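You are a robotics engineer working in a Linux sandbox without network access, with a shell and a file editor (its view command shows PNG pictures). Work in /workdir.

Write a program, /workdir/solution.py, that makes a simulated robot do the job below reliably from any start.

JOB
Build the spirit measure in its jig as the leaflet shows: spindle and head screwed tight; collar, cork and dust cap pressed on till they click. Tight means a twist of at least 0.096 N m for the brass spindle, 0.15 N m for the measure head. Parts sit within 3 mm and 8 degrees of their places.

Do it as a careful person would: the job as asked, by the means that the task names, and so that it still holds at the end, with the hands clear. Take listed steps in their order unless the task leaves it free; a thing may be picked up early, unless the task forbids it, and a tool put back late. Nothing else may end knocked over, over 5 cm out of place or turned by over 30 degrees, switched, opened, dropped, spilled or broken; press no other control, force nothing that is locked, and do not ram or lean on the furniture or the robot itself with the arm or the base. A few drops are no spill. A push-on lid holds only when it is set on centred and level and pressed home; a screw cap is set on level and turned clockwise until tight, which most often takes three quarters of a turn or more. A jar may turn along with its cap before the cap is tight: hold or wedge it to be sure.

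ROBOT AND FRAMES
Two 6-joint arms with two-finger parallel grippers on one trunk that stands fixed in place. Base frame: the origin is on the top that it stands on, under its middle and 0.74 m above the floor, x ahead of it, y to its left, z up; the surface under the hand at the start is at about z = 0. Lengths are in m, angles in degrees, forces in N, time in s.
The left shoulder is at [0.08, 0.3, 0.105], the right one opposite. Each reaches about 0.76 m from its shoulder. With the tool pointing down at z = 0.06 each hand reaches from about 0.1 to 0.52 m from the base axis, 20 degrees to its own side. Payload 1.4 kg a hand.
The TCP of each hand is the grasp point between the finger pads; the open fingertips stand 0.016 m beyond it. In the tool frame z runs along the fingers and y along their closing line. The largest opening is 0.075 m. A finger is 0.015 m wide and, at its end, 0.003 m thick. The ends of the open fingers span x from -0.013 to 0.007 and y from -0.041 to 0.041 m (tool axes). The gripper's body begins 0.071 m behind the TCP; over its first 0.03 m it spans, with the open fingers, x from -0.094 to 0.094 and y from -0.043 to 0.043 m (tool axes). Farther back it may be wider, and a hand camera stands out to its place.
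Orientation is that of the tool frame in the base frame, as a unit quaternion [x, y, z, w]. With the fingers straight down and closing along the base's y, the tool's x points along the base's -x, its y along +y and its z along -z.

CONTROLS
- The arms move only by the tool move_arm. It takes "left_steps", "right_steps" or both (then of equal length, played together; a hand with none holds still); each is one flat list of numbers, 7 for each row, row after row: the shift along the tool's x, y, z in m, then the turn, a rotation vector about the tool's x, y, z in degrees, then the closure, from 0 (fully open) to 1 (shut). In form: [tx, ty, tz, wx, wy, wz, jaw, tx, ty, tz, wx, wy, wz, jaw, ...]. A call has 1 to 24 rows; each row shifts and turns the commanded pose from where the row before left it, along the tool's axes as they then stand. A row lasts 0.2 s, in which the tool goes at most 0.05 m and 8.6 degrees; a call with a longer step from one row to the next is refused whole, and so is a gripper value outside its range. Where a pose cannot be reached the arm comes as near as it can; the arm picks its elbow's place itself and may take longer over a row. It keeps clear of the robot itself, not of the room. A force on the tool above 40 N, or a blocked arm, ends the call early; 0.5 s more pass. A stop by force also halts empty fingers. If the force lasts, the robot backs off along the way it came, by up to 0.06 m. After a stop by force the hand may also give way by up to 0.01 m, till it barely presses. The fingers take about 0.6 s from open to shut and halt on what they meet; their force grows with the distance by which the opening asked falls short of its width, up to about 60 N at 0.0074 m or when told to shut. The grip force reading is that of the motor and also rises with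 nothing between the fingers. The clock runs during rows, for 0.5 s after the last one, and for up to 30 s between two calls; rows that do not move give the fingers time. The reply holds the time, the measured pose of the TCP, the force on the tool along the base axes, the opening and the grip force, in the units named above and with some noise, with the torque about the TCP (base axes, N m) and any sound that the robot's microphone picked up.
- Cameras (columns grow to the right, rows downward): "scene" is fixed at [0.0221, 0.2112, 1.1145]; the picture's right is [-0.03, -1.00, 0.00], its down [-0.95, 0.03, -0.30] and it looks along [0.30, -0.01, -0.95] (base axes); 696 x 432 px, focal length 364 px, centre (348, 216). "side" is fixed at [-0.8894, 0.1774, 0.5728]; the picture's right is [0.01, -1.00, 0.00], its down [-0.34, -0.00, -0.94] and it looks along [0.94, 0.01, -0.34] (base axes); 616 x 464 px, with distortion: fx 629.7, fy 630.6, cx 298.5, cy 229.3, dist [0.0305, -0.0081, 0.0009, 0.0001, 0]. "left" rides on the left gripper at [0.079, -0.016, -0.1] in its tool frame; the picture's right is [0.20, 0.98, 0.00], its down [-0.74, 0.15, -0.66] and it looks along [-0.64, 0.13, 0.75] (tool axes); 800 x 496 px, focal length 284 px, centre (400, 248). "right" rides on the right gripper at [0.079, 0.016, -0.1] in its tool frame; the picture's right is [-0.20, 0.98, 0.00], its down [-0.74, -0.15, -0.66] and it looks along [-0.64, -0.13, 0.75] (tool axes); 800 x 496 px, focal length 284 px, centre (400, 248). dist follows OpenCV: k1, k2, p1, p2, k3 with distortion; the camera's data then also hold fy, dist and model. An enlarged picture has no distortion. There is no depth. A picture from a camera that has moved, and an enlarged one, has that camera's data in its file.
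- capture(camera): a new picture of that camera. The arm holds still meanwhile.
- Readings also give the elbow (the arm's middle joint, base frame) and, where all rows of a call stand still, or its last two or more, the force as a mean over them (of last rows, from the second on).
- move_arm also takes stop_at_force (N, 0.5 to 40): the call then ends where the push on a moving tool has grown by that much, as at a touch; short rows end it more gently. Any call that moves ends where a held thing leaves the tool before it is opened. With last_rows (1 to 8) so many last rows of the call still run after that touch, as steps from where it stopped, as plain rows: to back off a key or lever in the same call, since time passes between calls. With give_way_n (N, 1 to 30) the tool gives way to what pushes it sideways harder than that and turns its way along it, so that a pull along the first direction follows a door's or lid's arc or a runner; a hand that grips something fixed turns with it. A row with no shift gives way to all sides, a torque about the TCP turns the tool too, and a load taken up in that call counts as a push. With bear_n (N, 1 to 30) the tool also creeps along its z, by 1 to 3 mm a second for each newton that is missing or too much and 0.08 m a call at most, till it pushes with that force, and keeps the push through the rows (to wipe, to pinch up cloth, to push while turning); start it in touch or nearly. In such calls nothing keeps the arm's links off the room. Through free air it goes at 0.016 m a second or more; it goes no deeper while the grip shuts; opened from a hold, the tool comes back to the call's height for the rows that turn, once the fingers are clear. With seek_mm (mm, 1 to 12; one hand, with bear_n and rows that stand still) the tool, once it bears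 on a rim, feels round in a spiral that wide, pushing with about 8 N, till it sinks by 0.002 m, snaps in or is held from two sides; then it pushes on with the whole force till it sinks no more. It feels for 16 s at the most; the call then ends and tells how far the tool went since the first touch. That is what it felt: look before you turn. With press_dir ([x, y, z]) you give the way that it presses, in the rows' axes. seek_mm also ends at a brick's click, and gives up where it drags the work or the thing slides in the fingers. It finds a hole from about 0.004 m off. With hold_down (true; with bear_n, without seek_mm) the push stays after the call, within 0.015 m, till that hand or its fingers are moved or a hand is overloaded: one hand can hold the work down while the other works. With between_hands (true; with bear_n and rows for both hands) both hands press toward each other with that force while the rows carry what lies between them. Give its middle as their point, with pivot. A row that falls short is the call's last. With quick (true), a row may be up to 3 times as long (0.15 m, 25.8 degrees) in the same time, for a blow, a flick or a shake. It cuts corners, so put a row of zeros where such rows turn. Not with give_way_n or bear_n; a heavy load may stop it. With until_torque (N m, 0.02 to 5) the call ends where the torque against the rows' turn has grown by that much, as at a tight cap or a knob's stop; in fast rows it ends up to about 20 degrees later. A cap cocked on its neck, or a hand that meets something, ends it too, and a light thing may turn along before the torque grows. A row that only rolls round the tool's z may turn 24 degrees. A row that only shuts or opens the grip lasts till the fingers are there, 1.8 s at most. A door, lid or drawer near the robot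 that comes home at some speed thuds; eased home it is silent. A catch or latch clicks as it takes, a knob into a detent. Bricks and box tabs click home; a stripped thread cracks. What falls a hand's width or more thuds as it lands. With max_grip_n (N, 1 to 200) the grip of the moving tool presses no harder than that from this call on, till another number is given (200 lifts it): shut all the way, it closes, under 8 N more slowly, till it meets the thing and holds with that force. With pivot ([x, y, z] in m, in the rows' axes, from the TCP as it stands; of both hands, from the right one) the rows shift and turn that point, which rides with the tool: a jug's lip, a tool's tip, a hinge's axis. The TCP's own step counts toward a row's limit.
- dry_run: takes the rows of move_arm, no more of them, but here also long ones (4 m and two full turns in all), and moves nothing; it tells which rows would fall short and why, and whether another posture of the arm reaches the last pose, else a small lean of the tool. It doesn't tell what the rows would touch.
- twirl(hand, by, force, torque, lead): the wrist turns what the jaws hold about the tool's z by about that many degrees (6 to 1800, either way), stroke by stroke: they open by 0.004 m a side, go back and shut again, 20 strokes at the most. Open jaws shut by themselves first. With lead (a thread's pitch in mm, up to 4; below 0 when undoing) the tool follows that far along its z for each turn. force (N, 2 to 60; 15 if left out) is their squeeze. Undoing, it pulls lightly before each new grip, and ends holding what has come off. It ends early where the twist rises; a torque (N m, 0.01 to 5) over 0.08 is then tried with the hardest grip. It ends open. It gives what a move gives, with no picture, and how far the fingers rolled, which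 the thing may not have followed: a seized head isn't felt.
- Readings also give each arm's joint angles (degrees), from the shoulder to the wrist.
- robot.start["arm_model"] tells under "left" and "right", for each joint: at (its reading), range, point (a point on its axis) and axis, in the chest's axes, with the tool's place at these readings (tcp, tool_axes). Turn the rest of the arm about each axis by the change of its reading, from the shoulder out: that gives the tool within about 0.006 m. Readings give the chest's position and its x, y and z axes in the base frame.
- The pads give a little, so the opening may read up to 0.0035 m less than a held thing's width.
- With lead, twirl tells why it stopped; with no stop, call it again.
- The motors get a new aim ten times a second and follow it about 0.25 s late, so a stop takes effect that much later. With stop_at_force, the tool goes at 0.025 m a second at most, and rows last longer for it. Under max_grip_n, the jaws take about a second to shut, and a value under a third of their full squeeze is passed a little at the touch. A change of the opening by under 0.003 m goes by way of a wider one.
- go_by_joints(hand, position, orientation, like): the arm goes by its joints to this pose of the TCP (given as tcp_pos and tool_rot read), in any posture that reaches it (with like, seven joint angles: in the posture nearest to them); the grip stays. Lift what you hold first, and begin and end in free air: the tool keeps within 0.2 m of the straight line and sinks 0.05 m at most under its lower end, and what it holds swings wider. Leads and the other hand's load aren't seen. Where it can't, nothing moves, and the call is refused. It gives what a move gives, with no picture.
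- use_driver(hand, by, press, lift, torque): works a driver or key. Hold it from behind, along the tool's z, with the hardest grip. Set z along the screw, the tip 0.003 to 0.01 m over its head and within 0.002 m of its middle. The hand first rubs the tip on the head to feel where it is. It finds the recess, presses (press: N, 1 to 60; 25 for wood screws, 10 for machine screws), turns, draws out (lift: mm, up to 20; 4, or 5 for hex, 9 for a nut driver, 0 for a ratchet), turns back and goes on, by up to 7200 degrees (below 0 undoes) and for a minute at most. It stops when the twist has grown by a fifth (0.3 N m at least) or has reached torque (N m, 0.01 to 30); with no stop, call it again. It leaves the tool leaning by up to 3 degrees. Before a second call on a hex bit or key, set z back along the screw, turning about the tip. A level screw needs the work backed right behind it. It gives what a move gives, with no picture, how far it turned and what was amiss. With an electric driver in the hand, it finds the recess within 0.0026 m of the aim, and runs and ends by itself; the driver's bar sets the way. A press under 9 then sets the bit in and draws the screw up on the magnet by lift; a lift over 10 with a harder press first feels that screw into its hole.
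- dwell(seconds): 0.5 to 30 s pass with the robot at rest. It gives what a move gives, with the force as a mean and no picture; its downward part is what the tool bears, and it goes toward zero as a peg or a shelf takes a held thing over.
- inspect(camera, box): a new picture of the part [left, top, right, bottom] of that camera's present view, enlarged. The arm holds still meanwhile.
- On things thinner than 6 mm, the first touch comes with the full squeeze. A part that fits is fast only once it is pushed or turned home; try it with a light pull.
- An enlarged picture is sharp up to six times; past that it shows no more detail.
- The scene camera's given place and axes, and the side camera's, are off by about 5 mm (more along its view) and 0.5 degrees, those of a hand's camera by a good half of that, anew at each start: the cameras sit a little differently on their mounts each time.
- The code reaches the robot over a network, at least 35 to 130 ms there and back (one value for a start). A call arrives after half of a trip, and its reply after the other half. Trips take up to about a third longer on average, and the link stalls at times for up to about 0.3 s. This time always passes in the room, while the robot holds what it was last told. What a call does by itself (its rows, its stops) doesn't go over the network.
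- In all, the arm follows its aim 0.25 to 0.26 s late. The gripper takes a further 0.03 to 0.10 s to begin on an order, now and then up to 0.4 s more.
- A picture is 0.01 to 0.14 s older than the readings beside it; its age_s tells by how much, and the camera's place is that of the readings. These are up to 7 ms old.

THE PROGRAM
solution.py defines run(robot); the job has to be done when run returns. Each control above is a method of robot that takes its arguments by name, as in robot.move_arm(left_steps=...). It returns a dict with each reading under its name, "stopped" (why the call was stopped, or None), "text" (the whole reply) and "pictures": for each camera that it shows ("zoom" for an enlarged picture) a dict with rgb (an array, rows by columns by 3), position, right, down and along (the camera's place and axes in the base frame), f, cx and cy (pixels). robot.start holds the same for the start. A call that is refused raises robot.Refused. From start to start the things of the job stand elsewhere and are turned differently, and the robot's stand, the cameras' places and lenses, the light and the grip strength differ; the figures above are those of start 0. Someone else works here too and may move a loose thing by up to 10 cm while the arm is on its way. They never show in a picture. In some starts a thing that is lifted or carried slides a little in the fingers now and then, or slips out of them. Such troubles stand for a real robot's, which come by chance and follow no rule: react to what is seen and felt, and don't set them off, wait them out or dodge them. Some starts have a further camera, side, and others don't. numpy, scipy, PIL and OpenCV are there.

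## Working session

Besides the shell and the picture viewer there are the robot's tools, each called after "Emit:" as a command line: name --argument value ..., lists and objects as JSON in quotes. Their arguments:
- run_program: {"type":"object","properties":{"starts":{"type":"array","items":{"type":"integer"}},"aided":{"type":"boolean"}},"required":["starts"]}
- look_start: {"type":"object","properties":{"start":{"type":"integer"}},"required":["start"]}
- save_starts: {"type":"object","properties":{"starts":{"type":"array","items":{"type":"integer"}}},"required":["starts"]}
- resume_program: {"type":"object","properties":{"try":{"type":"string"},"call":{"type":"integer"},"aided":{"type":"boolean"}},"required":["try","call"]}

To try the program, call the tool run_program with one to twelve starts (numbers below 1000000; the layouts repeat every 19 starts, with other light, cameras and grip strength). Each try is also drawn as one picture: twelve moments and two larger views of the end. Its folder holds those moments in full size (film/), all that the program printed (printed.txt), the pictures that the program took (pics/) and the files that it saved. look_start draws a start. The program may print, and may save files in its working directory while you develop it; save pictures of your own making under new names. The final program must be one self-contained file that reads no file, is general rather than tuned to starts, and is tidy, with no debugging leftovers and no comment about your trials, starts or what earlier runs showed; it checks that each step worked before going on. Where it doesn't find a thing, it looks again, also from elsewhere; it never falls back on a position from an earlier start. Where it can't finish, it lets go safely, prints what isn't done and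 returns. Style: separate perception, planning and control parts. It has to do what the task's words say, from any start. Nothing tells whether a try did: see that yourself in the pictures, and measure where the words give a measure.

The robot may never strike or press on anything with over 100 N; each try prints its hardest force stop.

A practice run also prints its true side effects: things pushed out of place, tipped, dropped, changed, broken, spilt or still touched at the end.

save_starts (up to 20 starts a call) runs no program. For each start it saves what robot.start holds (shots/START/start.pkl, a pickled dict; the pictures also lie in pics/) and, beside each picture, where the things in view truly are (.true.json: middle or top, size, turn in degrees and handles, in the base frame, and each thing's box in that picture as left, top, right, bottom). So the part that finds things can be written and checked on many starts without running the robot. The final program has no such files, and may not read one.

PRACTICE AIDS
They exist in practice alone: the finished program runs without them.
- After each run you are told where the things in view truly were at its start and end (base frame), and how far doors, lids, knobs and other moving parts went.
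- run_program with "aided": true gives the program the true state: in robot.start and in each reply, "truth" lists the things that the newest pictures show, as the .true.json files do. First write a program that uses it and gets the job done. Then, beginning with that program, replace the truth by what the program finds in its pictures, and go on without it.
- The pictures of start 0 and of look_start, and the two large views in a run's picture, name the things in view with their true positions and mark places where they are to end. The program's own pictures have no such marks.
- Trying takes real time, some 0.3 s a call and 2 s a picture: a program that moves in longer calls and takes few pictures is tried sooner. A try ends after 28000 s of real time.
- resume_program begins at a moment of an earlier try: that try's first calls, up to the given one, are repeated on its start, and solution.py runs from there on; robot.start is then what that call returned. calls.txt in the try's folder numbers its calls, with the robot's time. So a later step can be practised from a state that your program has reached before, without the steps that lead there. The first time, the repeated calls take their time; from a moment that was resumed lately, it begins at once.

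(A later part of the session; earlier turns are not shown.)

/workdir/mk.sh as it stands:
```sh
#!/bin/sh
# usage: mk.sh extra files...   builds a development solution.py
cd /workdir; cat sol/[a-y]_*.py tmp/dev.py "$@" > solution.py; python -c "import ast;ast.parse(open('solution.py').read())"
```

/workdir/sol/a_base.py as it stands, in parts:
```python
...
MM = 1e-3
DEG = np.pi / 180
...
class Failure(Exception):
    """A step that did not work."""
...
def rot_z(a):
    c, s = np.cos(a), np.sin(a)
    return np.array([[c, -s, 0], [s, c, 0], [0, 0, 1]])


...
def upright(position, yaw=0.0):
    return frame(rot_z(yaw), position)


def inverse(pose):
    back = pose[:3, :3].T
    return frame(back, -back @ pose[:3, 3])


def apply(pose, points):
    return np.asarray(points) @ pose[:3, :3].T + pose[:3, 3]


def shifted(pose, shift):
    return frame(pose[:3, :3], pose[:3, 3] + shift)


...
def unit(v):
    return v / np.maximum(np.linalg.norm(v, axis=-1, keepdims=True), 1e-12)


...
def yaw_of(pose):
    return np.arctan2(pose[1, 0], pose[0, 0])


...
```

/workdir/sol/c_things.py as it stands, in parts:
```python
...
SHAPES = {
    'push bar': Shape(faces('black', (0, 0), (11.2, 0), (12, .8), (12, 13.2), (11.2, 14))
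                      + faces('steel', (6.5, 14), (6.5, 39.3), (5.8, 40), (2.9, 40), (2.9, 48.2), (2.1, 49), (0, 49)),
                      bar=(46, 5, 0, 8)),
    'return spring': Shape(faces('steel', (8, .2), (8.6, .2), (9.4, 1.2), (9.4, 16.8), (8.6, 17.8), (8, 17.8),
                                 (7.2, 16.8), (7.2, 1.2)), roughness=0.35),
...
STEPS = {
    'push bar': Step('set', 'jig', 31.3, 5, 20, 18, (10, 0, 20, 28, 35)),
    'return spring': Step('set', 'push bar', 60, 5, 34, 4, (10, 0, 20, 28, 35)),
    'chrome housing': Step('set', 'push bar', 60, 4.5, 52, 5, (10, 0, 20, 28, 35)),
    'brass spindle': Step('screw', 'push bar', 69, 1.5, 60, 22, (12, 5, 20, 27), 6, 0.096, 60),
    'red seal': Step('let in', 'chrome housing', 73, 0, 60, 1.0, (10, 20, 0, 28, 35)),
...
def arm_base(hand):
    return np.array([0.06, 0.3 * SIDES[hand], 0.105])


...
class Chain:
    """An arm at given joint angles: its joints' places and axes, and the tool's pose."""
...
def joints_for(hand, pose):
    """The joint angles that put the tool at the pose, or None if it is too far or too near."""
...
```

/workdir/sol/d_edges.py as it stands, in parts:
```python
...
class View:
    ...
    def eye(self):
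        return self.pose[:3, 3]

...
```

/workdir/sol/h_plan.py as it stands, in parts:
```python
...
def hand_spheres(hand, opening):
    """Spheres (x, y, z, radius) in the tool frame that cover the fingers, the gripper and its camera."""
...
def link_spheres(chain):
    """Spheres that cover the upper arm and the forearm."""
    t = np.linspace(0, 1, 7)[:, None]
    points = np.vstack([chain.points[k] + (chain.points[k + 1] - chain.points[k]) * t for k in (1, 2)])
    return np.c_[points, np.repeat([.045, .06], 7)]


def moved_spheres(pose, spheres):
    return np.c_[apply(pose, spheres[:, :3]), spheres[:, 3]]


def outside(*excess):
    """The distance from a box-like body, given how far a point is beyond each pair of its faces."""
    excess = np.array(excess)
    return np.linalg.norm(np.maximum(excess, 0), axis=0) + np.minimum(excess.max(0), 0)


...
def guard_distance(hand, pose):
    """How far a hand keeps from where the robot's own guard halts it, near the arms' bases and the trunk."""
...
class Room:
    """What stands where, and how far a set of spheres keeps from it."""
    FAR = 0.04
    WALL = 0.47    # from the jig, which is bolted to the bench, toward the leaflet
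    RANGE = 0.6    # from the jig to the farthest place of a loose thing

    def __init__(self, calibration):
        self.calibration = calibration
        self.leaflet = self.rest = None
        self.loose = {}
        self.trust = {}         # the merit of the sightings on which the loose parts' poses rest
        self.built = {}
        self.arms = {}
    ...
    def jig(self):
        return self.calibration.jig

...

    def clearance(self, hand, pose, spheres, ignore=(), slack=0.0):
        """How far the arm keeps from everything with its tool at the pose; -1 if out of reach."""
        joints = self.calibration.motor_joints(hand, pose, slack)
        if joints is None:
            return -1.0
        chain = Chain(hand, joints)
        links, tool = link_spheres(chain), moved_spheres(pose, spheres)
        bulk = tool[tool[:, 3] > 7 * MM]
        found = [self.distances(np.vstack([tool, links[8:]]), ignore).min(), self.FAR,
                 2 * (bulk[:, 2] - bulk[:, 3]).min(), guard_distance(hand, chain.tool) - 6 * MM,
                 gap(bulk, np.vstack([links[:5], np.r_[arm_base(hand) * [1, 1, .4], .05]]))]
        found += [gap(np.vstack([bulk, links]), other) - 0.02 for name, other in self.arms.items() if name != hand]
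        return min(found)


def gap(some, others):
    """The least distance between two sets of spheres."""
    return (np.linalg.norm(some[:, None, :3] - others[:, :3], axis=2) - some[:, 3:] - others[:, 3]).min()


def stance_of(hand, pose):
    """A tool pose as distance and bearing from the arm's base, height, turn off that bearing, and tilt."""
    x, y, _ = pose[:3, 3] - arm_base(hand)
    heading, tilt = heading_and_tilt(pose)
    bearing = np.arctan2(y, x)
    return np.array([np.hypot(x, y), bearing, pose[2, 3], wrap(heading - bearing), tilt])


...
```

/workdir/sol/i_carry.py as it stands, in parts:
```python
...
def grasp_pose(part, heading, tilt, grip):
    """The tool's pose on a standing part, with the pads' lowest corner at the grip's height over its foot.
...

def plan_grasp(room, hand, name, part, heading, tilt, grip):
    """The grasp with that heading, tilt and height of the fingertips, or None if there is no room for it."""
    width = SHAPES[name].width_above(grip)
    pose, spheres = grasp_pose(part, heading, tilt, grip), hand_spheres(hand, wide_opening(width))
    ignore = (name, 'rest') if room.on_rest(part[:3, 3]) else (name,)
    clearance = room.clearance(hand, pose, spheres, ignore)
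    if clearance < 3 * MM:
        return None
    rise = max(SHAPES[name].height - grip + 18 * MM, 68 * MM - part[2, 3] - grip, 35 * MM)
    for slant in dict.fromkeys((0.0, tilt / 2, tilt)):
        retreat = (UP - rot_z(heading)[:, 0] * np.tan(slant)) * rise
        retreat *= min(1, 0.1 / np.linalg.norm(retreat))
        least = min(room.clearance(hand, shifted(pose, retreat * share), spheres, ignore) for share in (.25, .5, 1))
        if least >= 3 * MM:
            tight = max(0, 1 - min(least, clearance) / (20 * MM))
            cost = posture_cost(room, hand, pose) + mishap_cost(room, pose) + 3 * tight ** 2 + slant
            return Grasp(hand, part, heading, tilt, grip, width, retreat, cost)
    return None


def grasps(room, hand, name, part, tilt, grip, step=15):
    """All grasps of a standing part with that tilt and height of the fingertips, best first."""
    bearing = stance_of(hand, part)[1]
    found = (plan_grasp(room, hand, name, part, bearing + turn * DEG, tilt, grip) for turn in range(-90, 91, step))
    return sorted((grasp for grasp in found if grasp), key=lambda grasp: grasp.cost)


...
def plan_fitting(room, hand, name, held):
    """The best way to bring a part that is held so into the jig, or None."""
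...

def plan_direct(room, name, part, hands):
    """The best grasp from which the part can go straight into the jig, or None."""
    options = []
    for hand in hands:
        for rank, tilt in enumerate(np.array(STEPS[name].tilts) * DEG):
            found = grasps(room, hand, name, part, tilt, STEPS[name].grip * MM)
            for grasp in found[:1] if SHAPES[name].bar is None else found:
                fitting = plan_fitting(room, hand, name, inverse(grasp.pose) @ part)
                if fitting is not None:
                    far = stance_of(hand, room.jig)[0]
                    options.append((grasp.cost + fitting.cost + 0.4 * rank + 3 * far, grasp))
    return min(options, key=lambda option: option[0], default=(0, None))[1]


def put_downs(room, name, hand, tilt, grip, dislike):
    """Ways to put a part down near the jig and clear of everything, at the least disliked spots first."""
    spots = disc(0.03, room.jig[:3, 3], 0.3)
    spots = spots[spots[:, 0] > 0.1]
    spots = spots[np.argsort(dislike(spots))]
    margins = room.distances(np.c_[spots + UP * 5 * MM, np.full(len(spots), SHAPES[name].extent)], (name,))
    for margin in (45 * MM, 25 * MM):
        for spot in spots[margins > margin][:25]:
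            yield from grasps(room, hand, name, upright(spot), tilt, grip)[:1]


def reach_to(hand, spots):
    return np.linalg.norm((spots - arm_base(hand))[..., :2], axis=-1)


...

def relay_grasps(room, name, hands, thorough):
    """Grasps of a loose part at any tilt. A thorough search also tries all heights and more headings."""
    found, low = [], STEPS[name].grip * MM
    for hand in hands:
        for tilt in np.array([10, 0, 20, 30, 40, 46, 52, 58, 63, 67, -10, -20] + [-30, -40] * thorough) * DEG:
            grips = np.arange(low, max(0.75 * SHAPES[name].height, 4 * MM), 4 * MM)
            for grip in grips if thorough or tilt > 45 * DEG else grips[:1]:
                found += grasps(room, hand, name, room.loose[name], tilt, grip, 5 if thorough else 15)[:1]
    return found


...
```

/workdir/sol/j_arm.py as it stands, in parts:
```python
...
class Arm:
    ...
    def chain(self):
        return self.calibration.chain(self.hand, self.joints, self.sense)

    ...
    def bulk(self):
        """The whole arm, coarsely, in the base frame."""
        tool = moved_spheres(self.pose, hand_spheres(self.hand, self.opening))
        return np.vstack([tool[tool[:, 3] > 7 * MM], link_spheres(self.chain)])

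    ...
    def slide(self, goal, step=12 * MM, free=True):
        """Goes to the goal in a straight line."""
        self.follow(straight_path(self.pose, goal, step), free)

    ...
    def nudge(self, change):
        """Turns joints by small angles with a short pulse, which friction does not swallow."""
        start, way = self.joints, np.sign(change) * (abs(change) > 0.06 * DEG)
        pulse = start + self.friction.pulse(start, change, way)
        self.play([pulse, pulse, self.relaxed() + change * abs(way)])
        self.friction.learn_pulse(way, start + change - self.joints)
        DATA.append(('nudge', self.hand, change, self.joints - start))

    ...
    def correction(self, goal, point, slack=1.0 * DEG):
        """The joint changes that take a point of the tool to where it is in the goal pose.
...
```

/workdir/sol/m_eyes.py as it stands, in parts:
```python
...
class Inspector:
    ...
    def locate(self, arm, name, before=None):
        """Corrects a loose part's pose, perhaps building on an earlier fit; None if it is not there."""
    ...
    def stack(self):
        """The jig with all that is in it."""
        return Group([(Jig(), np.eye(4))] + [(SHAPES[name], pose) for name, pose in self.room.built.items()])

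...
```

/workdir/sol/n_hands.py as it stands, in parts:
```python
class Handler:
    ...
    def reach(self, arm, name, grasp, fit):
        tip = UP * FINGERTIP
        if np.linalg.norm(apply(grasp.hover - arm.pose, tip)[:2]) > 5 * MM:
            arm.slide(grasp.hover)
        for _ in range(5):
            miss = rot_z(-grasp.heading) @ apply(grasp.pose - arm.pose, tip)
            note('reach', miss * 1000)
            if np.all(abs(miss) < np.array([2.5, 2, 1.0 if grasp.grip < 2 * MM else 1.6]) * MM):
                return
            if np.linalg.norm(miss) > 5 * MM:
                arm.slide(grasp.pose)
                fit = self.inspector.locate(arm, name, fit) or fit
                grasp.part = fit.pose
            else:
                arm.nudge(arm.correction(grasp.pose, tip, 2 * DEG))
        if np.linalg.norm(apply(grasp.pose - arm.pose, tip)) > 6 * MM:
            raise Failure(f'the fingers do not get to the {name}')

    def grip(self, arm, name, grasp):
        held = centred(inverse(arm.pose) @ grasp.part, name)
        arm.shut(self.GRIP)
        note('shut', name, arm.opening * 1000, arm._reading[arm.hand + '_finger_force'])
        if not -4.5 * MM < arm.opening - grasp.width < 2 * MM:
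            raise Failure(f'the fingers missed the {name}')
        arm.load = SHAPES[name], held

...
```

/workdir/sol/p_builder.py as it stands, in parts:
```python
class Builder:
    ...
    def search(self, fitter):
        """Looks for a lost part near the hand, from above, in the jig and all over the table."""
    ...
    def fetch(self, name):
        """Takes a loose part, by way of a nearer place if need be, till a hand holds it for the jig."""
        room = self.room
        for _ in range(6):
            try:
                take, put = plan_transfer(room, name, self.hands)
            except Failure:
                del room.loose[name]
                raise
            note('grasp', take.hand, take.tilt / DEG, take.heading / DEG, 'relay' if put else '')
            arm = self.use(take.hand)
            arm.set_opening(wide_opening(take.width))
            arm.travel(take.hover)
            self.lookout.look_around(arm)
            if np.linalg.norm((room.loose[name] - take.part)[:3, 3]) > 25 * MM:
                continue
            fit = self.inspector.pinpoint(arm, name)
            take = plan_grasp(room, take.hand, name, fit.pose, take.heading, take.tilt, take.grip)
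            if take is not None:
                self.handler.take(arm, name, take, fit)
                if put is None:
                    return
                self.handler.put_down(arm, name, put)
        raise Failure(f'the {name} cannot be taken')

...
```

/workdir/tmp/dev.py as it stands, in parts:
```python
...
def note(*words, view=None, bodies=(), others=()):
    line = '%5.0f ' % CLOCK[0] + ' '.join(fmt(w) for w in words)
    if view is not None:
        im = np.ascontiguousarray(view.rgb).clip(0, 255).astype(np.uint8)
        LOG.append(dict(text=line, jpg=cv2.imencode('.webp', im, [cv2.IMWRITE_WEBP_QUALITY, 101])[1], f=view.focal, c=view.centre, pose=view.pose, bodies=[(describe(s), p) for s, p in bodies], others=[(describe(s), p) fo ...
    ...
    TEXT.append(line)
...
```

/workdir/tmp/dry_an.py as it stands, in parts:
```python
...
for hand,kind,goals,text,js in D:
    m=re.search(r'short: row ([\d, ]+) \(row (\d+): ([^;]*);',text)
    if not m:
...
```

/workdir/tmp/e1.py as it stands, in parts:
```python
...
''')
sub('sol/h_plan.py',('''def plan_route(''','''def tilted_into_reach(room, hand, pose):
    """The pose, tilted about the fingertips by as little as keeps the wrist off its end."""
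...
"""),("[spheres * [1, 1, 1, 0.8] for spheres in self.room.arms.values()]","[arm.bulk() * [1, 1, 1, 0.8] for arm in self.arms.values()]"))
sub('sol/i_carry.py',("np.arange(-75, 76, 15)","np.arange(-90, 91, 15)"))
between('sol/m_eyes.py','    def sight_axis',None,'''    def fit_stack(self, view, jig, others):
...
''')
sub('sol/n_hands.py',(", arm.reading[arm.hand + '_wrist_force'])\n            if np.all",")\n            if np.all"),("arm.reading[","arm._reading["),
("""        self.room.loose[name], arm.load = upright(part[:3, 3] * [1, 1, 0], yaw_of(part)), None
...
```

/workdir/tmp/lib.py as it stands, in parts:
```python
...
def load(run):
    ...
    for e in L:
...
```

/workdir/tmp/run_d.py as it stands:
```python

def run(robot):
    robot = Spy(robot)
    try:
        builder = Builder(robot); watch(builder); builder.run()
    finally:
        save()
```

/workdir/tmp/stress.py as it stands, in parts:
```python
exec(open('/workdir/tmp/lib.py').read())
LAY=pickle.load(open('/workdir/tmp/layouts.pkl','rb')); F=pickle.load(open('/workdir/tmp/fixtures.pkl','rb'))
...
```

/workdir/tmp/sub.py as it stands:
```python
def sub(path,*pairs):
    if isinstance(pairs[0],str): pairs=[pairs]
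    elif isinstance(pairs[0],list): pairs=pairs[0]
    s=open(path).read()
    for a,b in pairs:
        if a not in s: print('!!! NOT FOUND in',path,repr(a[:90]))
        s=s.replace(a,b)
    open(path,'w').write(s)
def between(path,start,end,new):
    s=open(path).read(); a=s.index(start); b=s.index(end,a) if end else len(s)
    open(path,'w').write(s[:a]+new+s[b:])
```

Emit:
run_program --starts '[43]' --aided true

```text
start 43: the program ran to its end; ended at 44 s after 705 calls; force stops 0; side effects: none; picture: runs/022_start43/film.png
truly, at the start (base frame, m): push bar middle [0.339, -0.031, 0.025], turned 100.0 degrees; return spring middle [0.379, 0.149, 0.009], turned 15.0 degrees; chrome housing middle [0.4, -0.194, 0.011], turned -2.0 degrees; red seal middle [0.23, -0.118, 0.015], turned -55.0 degrees; sight tube middle [0.224, -0.361, 0.017], turned -9.0 degrees; green seal middle [0.188, -0.057, 0.015], turned -55.0 degrees; brass spindle middle [0.188, -0.21, 0.027], turned 108.0 degrees; measure head middle [0.368, -0.328, 0.031], turned 47.0 degrees; copper collar middle [0.293, -0.354, 0.006], turned -111.0 degrees; tapered cork middle [0.104, -0.2, 0.014], turned 84.0 degrees; dust cap middle [0.329, -0.588, 0.007], turned -27.0 degrees; leaflet middle [0.558, -0.25, 0.133], turned -84.0 degrees; seal rest middle [0.209, -0.088, 0.006], turned -55.0 degrees
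truly, at the end (base frame, m): push bar middle [0.339, -0.031, 0.025], turned 100.0 degrees; return spring middle [0.379, 0.149, 0.009], turned 15.0 degrees; chrome housing middle [0.4, -0.194, 0.011], turned -2.0 degrees; red seal middle [0.23, -0.118, 0.015], turned -55.0 degrees; sight tube middle [0.224, -0.361, 0.017], turned -9.0 degrees; green seal middle [0.188, -0.057, 0.015], turned -55.0 degrees; brass spindle middle [0.188, -0.21, 0.027], turned 108.0 degrees; measure head middle [0.368, -0.328, 0.031], turned 47.0 degrees; copper collar middle [0.293, -0.354, 0.006], turned -111.0 degrees; tapered cork middle [0.104, -0.2, 0.014], turned 84.0 degrees; dust cap middle [0.329, -0.588, 0.007], turned -27.0 degrees; seal rest middle [0.209, -0.088, 0.006], turned -55.0 degrees
```

```bash
cd /workdir; cat > tmp/t1.py <<'E'
exec(open('/workdir/tmp/lib.py').read())
import re,collections
D=pickle.load(open('runs/022_start43/dry.pkl','rb')); print(collections.Counter(re.sub(r'[\d.]+','#',re.sub(r'row [\d, ]+','row ',d[2]))[:130] for d in D).most_common(6))
R=[]
for goals,cl,text,tilt,turn,grip in D:
    m=re.search(r'\(row (\d+): ([^;]*)',text); k=int(m.group(1))-1 if m else len(goals)
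    if k<5: continue
    last=goals[k-1]; j=joints_for('right',last); ch=Chain('right',j); tool=moved_spheres(last,hand_spheres('right',.075*(1-cl))); bulk=tool[tool[:,3]>7*MM]
    s=gap(bulk,np.vstack([link_spheres(ch)[:5],np.r_[arm_base('right')*[1,1,.4],.05]]))
    R.append((cl,tilt/DEG,turn/DEG,grip,stance_of('right',last)[0]*1000,stance_of('right',last)[1]/DEG,guard_distance('right',last)*1000,s*1000,bool(m)))
R=np.array(R); B=R[R[:,8]>0]; print(len(R),len(B))
for cl in (0,.45,.75):
    for t in (-30,-20,-10,0,10):
        q=B[(B[:,0]==cl)&(abs(B[:,1]-t)<1)]; f=R[(R[:,0]==cl)&(abs(R[:,1]-t)<1)&(R[:,8]==0)]
        print(cl,t,len(q),'g',np.percentile(q[:,6],[0,25,50,75,100]).round(),'s',np.percentile(q[:,7],[0,25,50,75,100]).round(),'free',len(f),f[:,6].min().round() if len(f) else '',f[:,7].min().round() if len(f) else '')
q=R[abs(R[:,5]-66)<2.5]; q=q[np.argsort(q[:,4])][:25]; print(q.round(2))
E
python tmp/t1.py
```

```text
[("right hand would fall short: row (row : the arm would meet the robot's body; short by # m and # degrees; no clear posture reaches ", 489), ('every row is in reach', 210), ("right hand would fall short: row (row : the arm would meet the robot's body; short by # m and # degrees; another posture of the ar", 1)]
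631 421
0 -30 16 g [-12.  -8.  -4.   0.   3.] s [-1.  6. 30. 36. 57.] free 31 -12.0 -7.0
0 -20 25 g [-10.  -2.  -0.   6.  21.] s [-8. -6. -3. 11. 53.] free 19 -9.0 -8.0
0 -10 27 g [-8.  0.  8. 10. 15.] s [-10.  -3.   1.  14.  49.] free 17 -8.0 -7.0
0 0 25 g [-5. -2.  3.  6. 13.] s [-7. -0.  4. 10. 50.] free 12 -5.0 -11.0
0 10 34 g [-7. -0.  4.  7. 15.] s [-13.  -2.   3.   8.  51.] free 0  
0.45 -30 13 g [-9. -2.  0.  1. 18.] s [-2.  5. 31. 51. 61.] free 26 -10.0 -4.0
0.45 -20 21 g [-9. -2.  0.  6. 21.] s [-9. -5.  3. 29. 56.] free 26 -8.0 -10.0
0.45 -10 29 g [-8. -2.  4.  9. 13.] s [-10.  -5.   3.  14.  61.] free 13 -5.0 -9.0
0.45 0 31 g [-6. -3.  1.  5. 12.] s [-8. -4.  3. 20. 51.] free 5 -4.0 -8.0
0.45 10 49 g [-5. -1.  2.  8. 14.] s [-16.  -3.   4.  15.  57.] free 0  
0.75 -30 19 g [-11.  -2.   1.   3.  16.] s [-7.  5. 15. 49. 62.] free 21 -10.0 -4.0
0.75 -20 22 g [-5. -1.  2. 10. 22.] s [-7. -5.  4. 28. 66.] free 17 -7.0 -5.0
0.75 -10 24 g [-7. -2.  1.  7. 16.] s [-8.  3. 13. 39. 55.] free 17 -7.0 -11.0
0.75 0 36 g [-5. -2.  2.  5. 13.] s [-7. -1.  5. 12. 49.] free 6 -5.0 -10.0
0.75 10 50 g [-6. -0.  3.  6. 14.] s [-12.  -3.   3.  10.  56.] free 0  
[[  0.45   0.   -38.82   0.    97.    66.    -0.32  -7.58   0.  ]
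 [  0.     0.   -29.04   0.02  97.    64.99  -2.89  -1.01   0.  ]
 [  0.     0.   -26.5    0.02  97.    66.    -4.44  -4.64   0.  ]
 [  0.     0.   -37.36   0.02  97.    66.     0.55  -3.69   0.  ]
 [  0.     0.   -38.4    0.02  97.    66.    -0.01  -4.26   0.  ]
 [  0.     0.   -37.26   0.    97.    66.     0.52  -6.68   0.  ]
 [  0.     0.   -39.82   0.    97.    66.    -0.87  -8.15   0.  ]
 [  0.     0.   -43.61   0.02  97.    66.    -2.89  -6.98   0.  ]
 [  0.     0.   -25.89   0.02  97.    66.    -4.74  -5.51   0.  ]
 [  0.     0.   -45.63   0.    97.    66.    -4.14 -11.27   0.  ]
 [  0.75   0.   -33.09   0.    97.    66.    -1.34  -4.19   0.  ]
 [  0.45   0.   -31.89   0.    97.    66.    -1.91  -3.46   0.  ]
 [  0.     0.   -29.95   0.02  97.    66.    -2.76   0.28   0.  ]
 [  0.45   0.   -28.97   0.02  97.    66.5   -3.36  -1.12   0.  ]
 [  0.   -10.   -55.14   0.    97.75  65.37  -8.03  -2.31   0.  ]
 [  0.75 -10.   -53.93   0.02  97.78  65.38  -7.16   1.37   0.  ]
 [  0.75 -10.   -53.15   0.    97.79  65.39  -6.83  -1.08   0.  ]
 [  0.45 -10.   -50.61   0.    97.84  65.41  -5.33   0.52   0.  ]
 [  0.45 -10.   -49.8    0.    97.85  65.41  -4.85   1.03   0.  ]
 [  0.   -10.   -47.58   0.    97.89  65.43  -3.56   2.46   0.  ]
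 [  0.   -10.   -47.47   0.02  97.89  65.44  -3.37   5.28   0.  ]
 [  0.   -10.   -46.17   0.    97.91  65.45  -2.76   3.37   0.  ]
 [  0.75 -10.   -45.16   0.02  97.93  65.46  -2.06   6.72   0.  ]
 [  0.   -10.   -44.15   0.    97.94  65.47  -1.62   4.68   0.  ]
 [  0.   -10.   -44.12   0.    97.94  65.57  -1.7    4.71   0.  ]]
```

```bash
cd /workdir; cat > tmp/dry_fit4.py <<'E'
exec(open('/workdir/tmp/lib.py').read())
import re
B,FREE=pickle.load(open('tmp/dryB.pkl','rb'))
M=np.diag([1,-1,1,1.])
def canon(hand,p): return p if hand=='left' else M@p@M
S=[(canon(b[0],b[3]),canon(b[0],b[4]),b[1]) for b in B if 'body' in b[2]]
F=[canon(h,g) for h,g in FREE][::4]
for goals,cl,text,tilt,turn,grip in pickle.load(open('runs/022_start43/dry.pkl','rb')):
    m=re.search(r'\(row (\d+): ([^;]*)',text); k=int(m.group(1))-1 if m else len(goals)
    if k<6: continue
    F+=[canon('right',g) for g in goals[max(3,k-4):k:3]]
    if m and k>6: S.append((canon('right',goals[k-1]),canon('right',goals[k]),3))
A=np.array([a for a,b,k in S]); Bb=np.array([b for a,b,k in S]); kind=np.array([k for a,b,k in S]); F=np.vstack([F,A]); print(len(A),len(F),np.bincount(kind))
NS=int(sys.argv[1])
def spheres(x):
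    a=x[12:].reshape(-1,4); return np.vstack([a,a*[1,-1,1,1],x[8:12]])
def parts(x,P):
    sp=spheres(x); pts=np.einsum('nij,kj->nki',P[:,:3,:3],sp[:,:3])+P[:,None,:3,3]
    X,Y,Z=np.moveaxis(pts,-1,0); Ya=abs(Y)-0.3
    plate=outside(abs(X-.06)-x[0],abs(Ya)-x[1],Z-x[2]); base=outside(np.hypot(X-.06,Ya)-x[3],Z-x[4])
    trunk=outside(np.hypot(X,Y)-x[5],Z-x[6])
    return np.stack([plate,base,trunk],-1)-sp[:,3:4]
def dist(x,P): return parts(x,P).min((1,2))
x0=np.r_[5,71,36,19,115,9,44,0, 89,-18,-109,54, np.array([-2,36,-3,53, 1,56,-49,50, -59,37,-57,69, 40,20,-90,45, -44,10,-150,60])[:4*NS]]/1000
def res(x): return np.r_[np.maximum(dist(x,Bb),0)/.002,np.minimum(dist(x,F),0)/.002,(x-x0)/.04]
best=None; rng=np.random.default_rng(0)
for t in range(4):
    r=least_squares(res,x0+rng.normal(0,.008,len(x0))*(t>0),loss='soft_l1',max_nfev=50)
    print(round(r.cost,1),end=' ')
    if best is None or r.cost<best.cost: best=r
for x in (x0,best.x):
    np.set_printoptions(precision=0); print(x[:8]*1000, x[8:].reshape(-1,4).ravel()*1000)
    d=dist(x,Bb)
    for k in range(4): print(k,np.percentile(d[kind==k],[50,75,90,95,99,100])*1000)
    print('free',np.percentile(dist(x,F),[0,.5,1,2,5,10])*1000)
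E
(python tmp/dry_fit4.py 3 > tmp/s1.txt & python tmp/dry_fit4.py 5 > tmp/s2.txt; wait); cat tmp/s1.txt; tail -7 tmp/s2.txt
```

```text
860 3897 [219  82 221 338]
993.2 963.3 993.8 997.8 [  5.  71.  36.  19. 115.   9.  44.   0.] [  89.  -18. -109.   54.   -2.   36.   -3.   53.    1.   56.  -49.   50.  -59.   37.  -57.   69.]
0 [-0. 27. 36. 45. 60. 82.]
1 [-5. -1.  4. 18. 57. 65.]
2 [-4. -1.  2.  4.  8. 21.]
3 [-2.  1.  5.  9. 16. 20.]
free [-14.  -9.  -8.  -7.  -4.  -1.]
[ -9.  64.  36.   9. 104. -22. 112.  -0.] [ 92. -20. -88.  59.   9.  41.  -5.  53. -27.  29. -61.  96. -75.  41. -95.  79.]
0 [-3.  3.  8. 12. 30. 38.]
1 [-4. -1.  4.  6. 14. 27.]
2 [-3.  1.  4.  6. 15. 23.]
3 [ 0.  3.  5.  6.  9. 10.]
free [-19. -12.  -9.  -5.  -2.   0.]
free [-20. -13. -10.  -9.  -5.  -2.]
[  1.  68.  41.  17. 127.  -5.  88.  -0.] [  98.  -22.  -97.   46.  -12.   34.  -15.   64.    3.   59.  -50.   49.  -56.   29.  -82.   81.   67.   -0. -132.   45.  -44.   10. -150.   60.]
0 [-4.  2. 13. 26. 46. 49.]
1 [-5. -0.  3.  5. 37. 41.]
2 [-5. -0.  3.  4. 13. 18.]
3 [0. 2. 5. 6. 7. 9.]
free [-19.  -9.  -6.  -4.  -2.   0.]
```

```bash
cd /workdir; cat > tmp/edit.py <<'E'
exec(open('/workdir/tmp/sub.py').read())
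sub('sol/h_plan.py',[('''    def clearance(self, hand, pose, spheres, ignore=(), slack=0.0):
        """How far the arm keeps from everything with its tool at the pose; -1 if out of reach."""''','''    def clearance(self, hand, pose, spheres, ignore=(), slack=0.0, leeway=0.0):
        """How far the arm keeps from everything with its tool at the pose; -1 if out of reach.

        slack widens the joints' ranges, and leeway gives up some of the margin round the robot's own body.
        """'''),
("""                 2 * (bulk[:, 2] - bulk[:, 3]).min(), guard_distance(hand, chain.tool) - 6 * MM,
                 gap(bulk, np.vstack([links[:5], np.r_[arm_base(hand) * [1, 1, .4], .05]]))]""",
"""                 2 * (bulk[:, 2] - bulk[:, 3]).min(), guard_distance(hand, chain.tool) - 6 * MM + leeway,
                 gap(bulk, np.vstack([links[:5], np.r_[arm_base(hand) * [1, 1, .4], .05]])) + leeway]"""),
("    FAR = 0.04\n","    FAR = 0.04\n    LEEWAY = 12 * MM\n")])
sub('sol/i_carry.py',[("def plan_grasp(room, hand, name, part, heading, tilt, grip):","def plan_grasp(room, hand, name, part, heading, tilt, grip, leeway=0.0):"),
("clearance = room.clearance(hand, pose, spheres, ignore)\n","clearance = room.clearance(hand, pose, spheres, ignore, leeway=leeway)\n"),
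("least = min(room.clearance(hand, shifted(pose, retreat * share), spheres, ignore) for share in (.25, .5, 1))",
 "least = min(room.clearance(hand, shifted(pose, retreat * share), spheres, ignore, leeway=leeway)\n                    for share in (.25, .5, 1))"),
("grip, step=15):","grip, thorough=False):"),
("    found = (plan_grasp(room, hand, name, part, bearing + turn * DEG, tilt, grip) for turn in range(-90, 91, step))",
 "    found = (plan_grasp(room, hand, name, part, bearing + turn * DEG, tilt, grip, room.LEEWAY * thorough)\n             for turn in range(-90, 91, 5 if thorough else 15))"),
])
between('sol/i_carry.py',"def plan_direct(","def put_downs",'''def usual_holds(name, tilt):
    """How a part may sit in the tool frame when it is taken for the jig with that tilt."""
    turns = (0,) if SHAPES[name].bar is None else (0, 45, 90, 135)
    return [inverse(grasp_pose(np.eye(4), turn * DEG, tilt, STEPS[name].grip * MM)) for turn in turns]


def workable_holds(room, name, hands):
    """(hand, tilt, hold) with which a part can go into the jig; the nearer hand and the best tilts come first."""
    for hand in sorted(hands, key=lambda hand: reach_to(hand, room.jig[:3, 3])):
        for tilt in np.array(STEPS[name].tilts) * DEG:
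            held = next((held for held in usual_holds(name, tilt) if plan_fitting(room, hand, name, held)), None)
            if held is not None:
                yield hand, tilt, held


def plan_direct(room, name, part, ways):
    """The best grasp from which the part can go straight into the jig, or None. ways lists (hand, tilt)."""
    options, step = [], STEPS[name]
    for hand, tilt in ways:
        found = grasps(room, hand, name, part, tilt, step.grip * MM)
        for grasp in found[:1] if SHAPES[name].bar is None else found:
            fitting = plan_fitting(room, hand, name, inverse(grasp.pose) @ part)
            if fitting is not None:
                rank = step.tilts.index(round(tilt / DEG))
                options.append((grasp.cost + fitting.cost + 0.4 * rank + 3 * reach_to(hand, room.jig[:3, 3]), grasp))
    return min(options, key=lambda option: option[0], default=(0, None))[1]


''')
between('sol/i_carry.py',"def relay_grasps(",None,'''def relay_grasps(room, name, part, hands, thorough):
    """Grasps of a loose part at any tilt. A thorough search tries all heights, more headings and less margin."""
    found, grips = [], np.arange(STEPS[name].grip * MM, max(SHAPES[name].height - 6 * MM, 2 * MM), 4 * MM)
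    for hand in hands:
        for tilt in np.array([10, 0, 20, 30, 40, 46, 52, 58, 63, 67, -10] + [70, -20, -30] * thorough) * DEG:
            for grip in grips if thorough or tilt > 45 * DEG else grips[:1]:
                found += grasps(room, hand, name, part, tilt, grip, thorough)[:1]
    return sorted(found, key=lambda grasp: grasp.cost + 2 * grasp.tilt ** 2 + 20 * grasp.grip)


def plan_relay(room, name, take, ways):
    """A way to put the part down, once it is taken so, at a place from which it can go into the jig; or None."""
    def dislike(spots):
        return (abs(reach_to(take.hand, spots) - 0.3 - 0.25 * take.tilt) + 2 * abs(reach_to(ways[0][0], spots) - 0.3)
                + 0.3 * np.linalg.norm(spots - take.part[:3, 3], axis=1))

    for put in put_downs(room, name, take.hand, take.tilt, take.grip, dislike):
        part = upright(put.part[:3, 3], yaw_of(take.part) + put.heading - take.heading)
        if plan_direct(room, name, part, ways):
            return put
    return None


def plan_transfer(room, name, hands):
    """A grasp of a loose part, and one for putting it down on the way if it cannot go straight into the jig.

    A part that seems to be just too far or too near gets the benefit of the doubt, till the hand sees it close up.
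    """
    part, ways = room.loose[name], [way[:2] for way in workable_holds(room, name, hands)]
    best_tilts = list(dict.fromkeys(tilt for _, tilt in ways))[:4 if STEPS[name].action == 'press' else 3]
    ways = [(hand, tilt) for hand, tilt in ways if tilt in best_tilts]
    take = plan_direct(room, name, part, ways)
    if take is not None:
        return take, None
    nearest = min(hands, key=lambda hand: reach_to(hand, part[:3, 3]))
    outward = unit((part[:3, 3] - arm_base(nearest)) * [1, 1, 0]) * np.sign(0.3 - reach_to(nearest, part[:3, 3]))
    for thorough, benefit in ((False, 0), (True, 0), (True, 10 * MM), (True, 22 * MM)) if ways else ():
        for take in relay_grasps(room, name, shifted(part, outward * benefit), hands, thorough)[:12]:
            put = plan_relay(room, name, take, ways)
            if put is not None:
                return take, put
    raise Failure(f'no hand can bring the {name} to the jig')


def plan_retake(room, name, hands):
    """The hand that can best work on a part in the jig, and how it would hold it."""
    for hand, _, held in workable_holds(room, name, hands):
        return hand, held
    raise Failure(f'no hand can reach the {name} in the jig')
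''')
sub('sol/p_builder.py',[("take.heading, take.tilt, take.grip)","take.heading, take.tilt, take.grip, room.LEEWAY)")])
between('sol/n_hands.py',"        for _ in range(5):\n            miss","    def grip(self",'''        for attempt in range(8):
            miss = rot_z(-grasp.heading) @ apply(grasp.pose - arm.pose, tip)
            note('reach', miss * 1000)
            if np.all(abs(miss) < np.array([2.5, 2, 1.0 if grasp.grip < 2 * MM else 1.6]) * MM * (1 + attempt // 5)):
                return
            if np.linalg.norm(miss) < 8 * MM:
                arm.nudge(arm.correction(grasp.pose, tip, 2 * DEG))
                continue
            arm.slide(grasp.pose)
            fit = self.inspector.locate(arm, name, fit)
            if fit is None:
                raise Failure(f'the {name} is no longer there')
            grasp.part = fit.pose
        raise Failure(f'the fingers do not get to the {name}')

''')
E
python tmp/edit.py; (python tmp/stress.py 0 76 x > tmp/s1.txt &  python tmp/stress.py 100 176 > tmp/s2.txt; wait); cat tmp/s1.txt; echo; grep FAIL tmp/s2.txt; grep -h ' reach ' runs/02[01]*/notes.txt | tr -d '[]' | awk '{n=sqrt($3*$3+$4*$4+$5*$5); if(n>5&&n<12) c++; t++} END{print c,t}'
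```

```text
Still running in the background as job /tmp/bash_jobs.1000/c7697f663b7b (pid 14809).
```

```bash
cd /workdir; cat tmp/s1.txt; echo; cat tmp/s2.txt
```

```text
2 2 6s ['tube d28']
5 5 16s ['cork r-10']
7 7 6s ['cap d30']
14 14 7s ['spindle r58']
15 15 10s ['spindle d27', 'head r63', 'cork d30', 'cap d36']
17 17 7s ['cork d36']
22 3 10s ['spindle r-10']
23 4 8s ['cap d36']
24 5 10s ['cork r-10']
26 7 6s ['cap d30']
33 14 7s ['spindle r52']
34 15 8s ['housing d28', 'spindle d27', 'tube d28', 'head r67', 'cork d30']
36 17 6s ['cork d36']
38 0 8s ['housing r52']
40 2 5s ['tube d28']
41 3 9s ['spindle r-10']
42 4 7s ['cap d36']
43 5 9s ['cork r-10']
45 7 6s ['cap d30']
51 13 7s ['cap r-10']
52 14 8s ['spindle r52', 'seal d28', 'collar r-10']
53 15 12s ['housing d28', 'spindle d27', 'tube d28', 'head r70', 'cork d30']
55 17 7s ['cork d36']
57 0 7s ['housing r52']
59 2 8s ['tube d28']
60 3 10s ['spindle r-10']
61 4 8s ['cap d36']
64 7 6s ['cap d30']
71 14 9s ['spindle r52', 'collar r-10']
72 15 8s ['spindle d27', 'head r67', 'cork d30', 'cap d36']

100 5 13s ['housing r-10']
105 10 7s ['seal d28', 'collar d36']
109 14 8s ['seal d28']
110 15 14s ['spring d35', 'spindle r52', 'FAIL sight tube [ 0.79 -0.16]', 'collar d30', 'cork d30', 'cap d30']
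112 17 8s ['collar d30']
114 0 7s ['cap d36']
116 2 12s ['tube d28']
117 3 12s ['head r-10']
118 4 9s ['cap d36']
119 5 15s ['cork r-10', 'cap r-10']
128 14 7s ['spring r52', 'seal d28']
129 15 12s ['spindle d27', 'tube r58', 'cork r52', 'cap d30']
131 17 5s ['collar d30', 'cork d30']
135 2 9s ['collar d30']
137 4 7s ['collar d30']
143 10 10s ['spindle r-10']
146 13 6s ['cap d36']
147 14 6s ['seal d28']
148 15 9s ['spindle r67', 'tube d28', 'cork r52', 'cap d30']
150 17 6s ['collar d30', 'cork d30']
152 0 12s ['spindle r52']
154 2 7s ['cork d30']
159 7 6s ['collar d30']
166 14 9s ['spindle r52', 'cork r-10']
```

```bash
cd /workdir; kill -- -$(cat /tmp/bash_jobs.1000/c7697f663b7b/pid) 2>/dev/null; grep -c . tmp/s2.txt; grep FAIL tmp/s1.txt tmp/s2.txt | cut -c1-100; ./mk.sh tmp/run_d.py; (python tmp/fake2.py 5 | tail -7 > tmp/s1.txt & python tmp/fake2.py 15 | tail -7 > tmp/s2.txt; wait); cat tmp/s1.txt tmp/s2.txt
```

```text
26
tmp/s2.txt:110 15 14s ['spring d35', 'spindle r52', 'FAIL sight tube [ 0.79 -0.16]', 'collar d30', '
tmp/s2.txt:167 15 11s ['tube d28', 'head r52', 'FAIL copper collar [ 0.78 -0.16]', 'cork d30', 'cap 
roam 0.02 7 0.6 s ['tapered cork', np.float64(0.0234)]
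The spirit measure is built.
  113 grasp left 0.00 -25.33 relay
  679 grasp right -10.00 36.25 relay 16.39352035522461 [791.8000000000332]
done 5 11
  589 grasp right 67.00 11.08 relay
  604 FAILURE measure head the fingers do not get to the measure head
  607 grasp right 67.00 11.08 relay
  622 FAILURE measure head the fingers do not get to the measure head
  625 grasp right 67.00 11.08 relay
  836 grasp right 46.00 24.34 relay 30.382664918899536 [1005.2000000000652]
done 15 11
```

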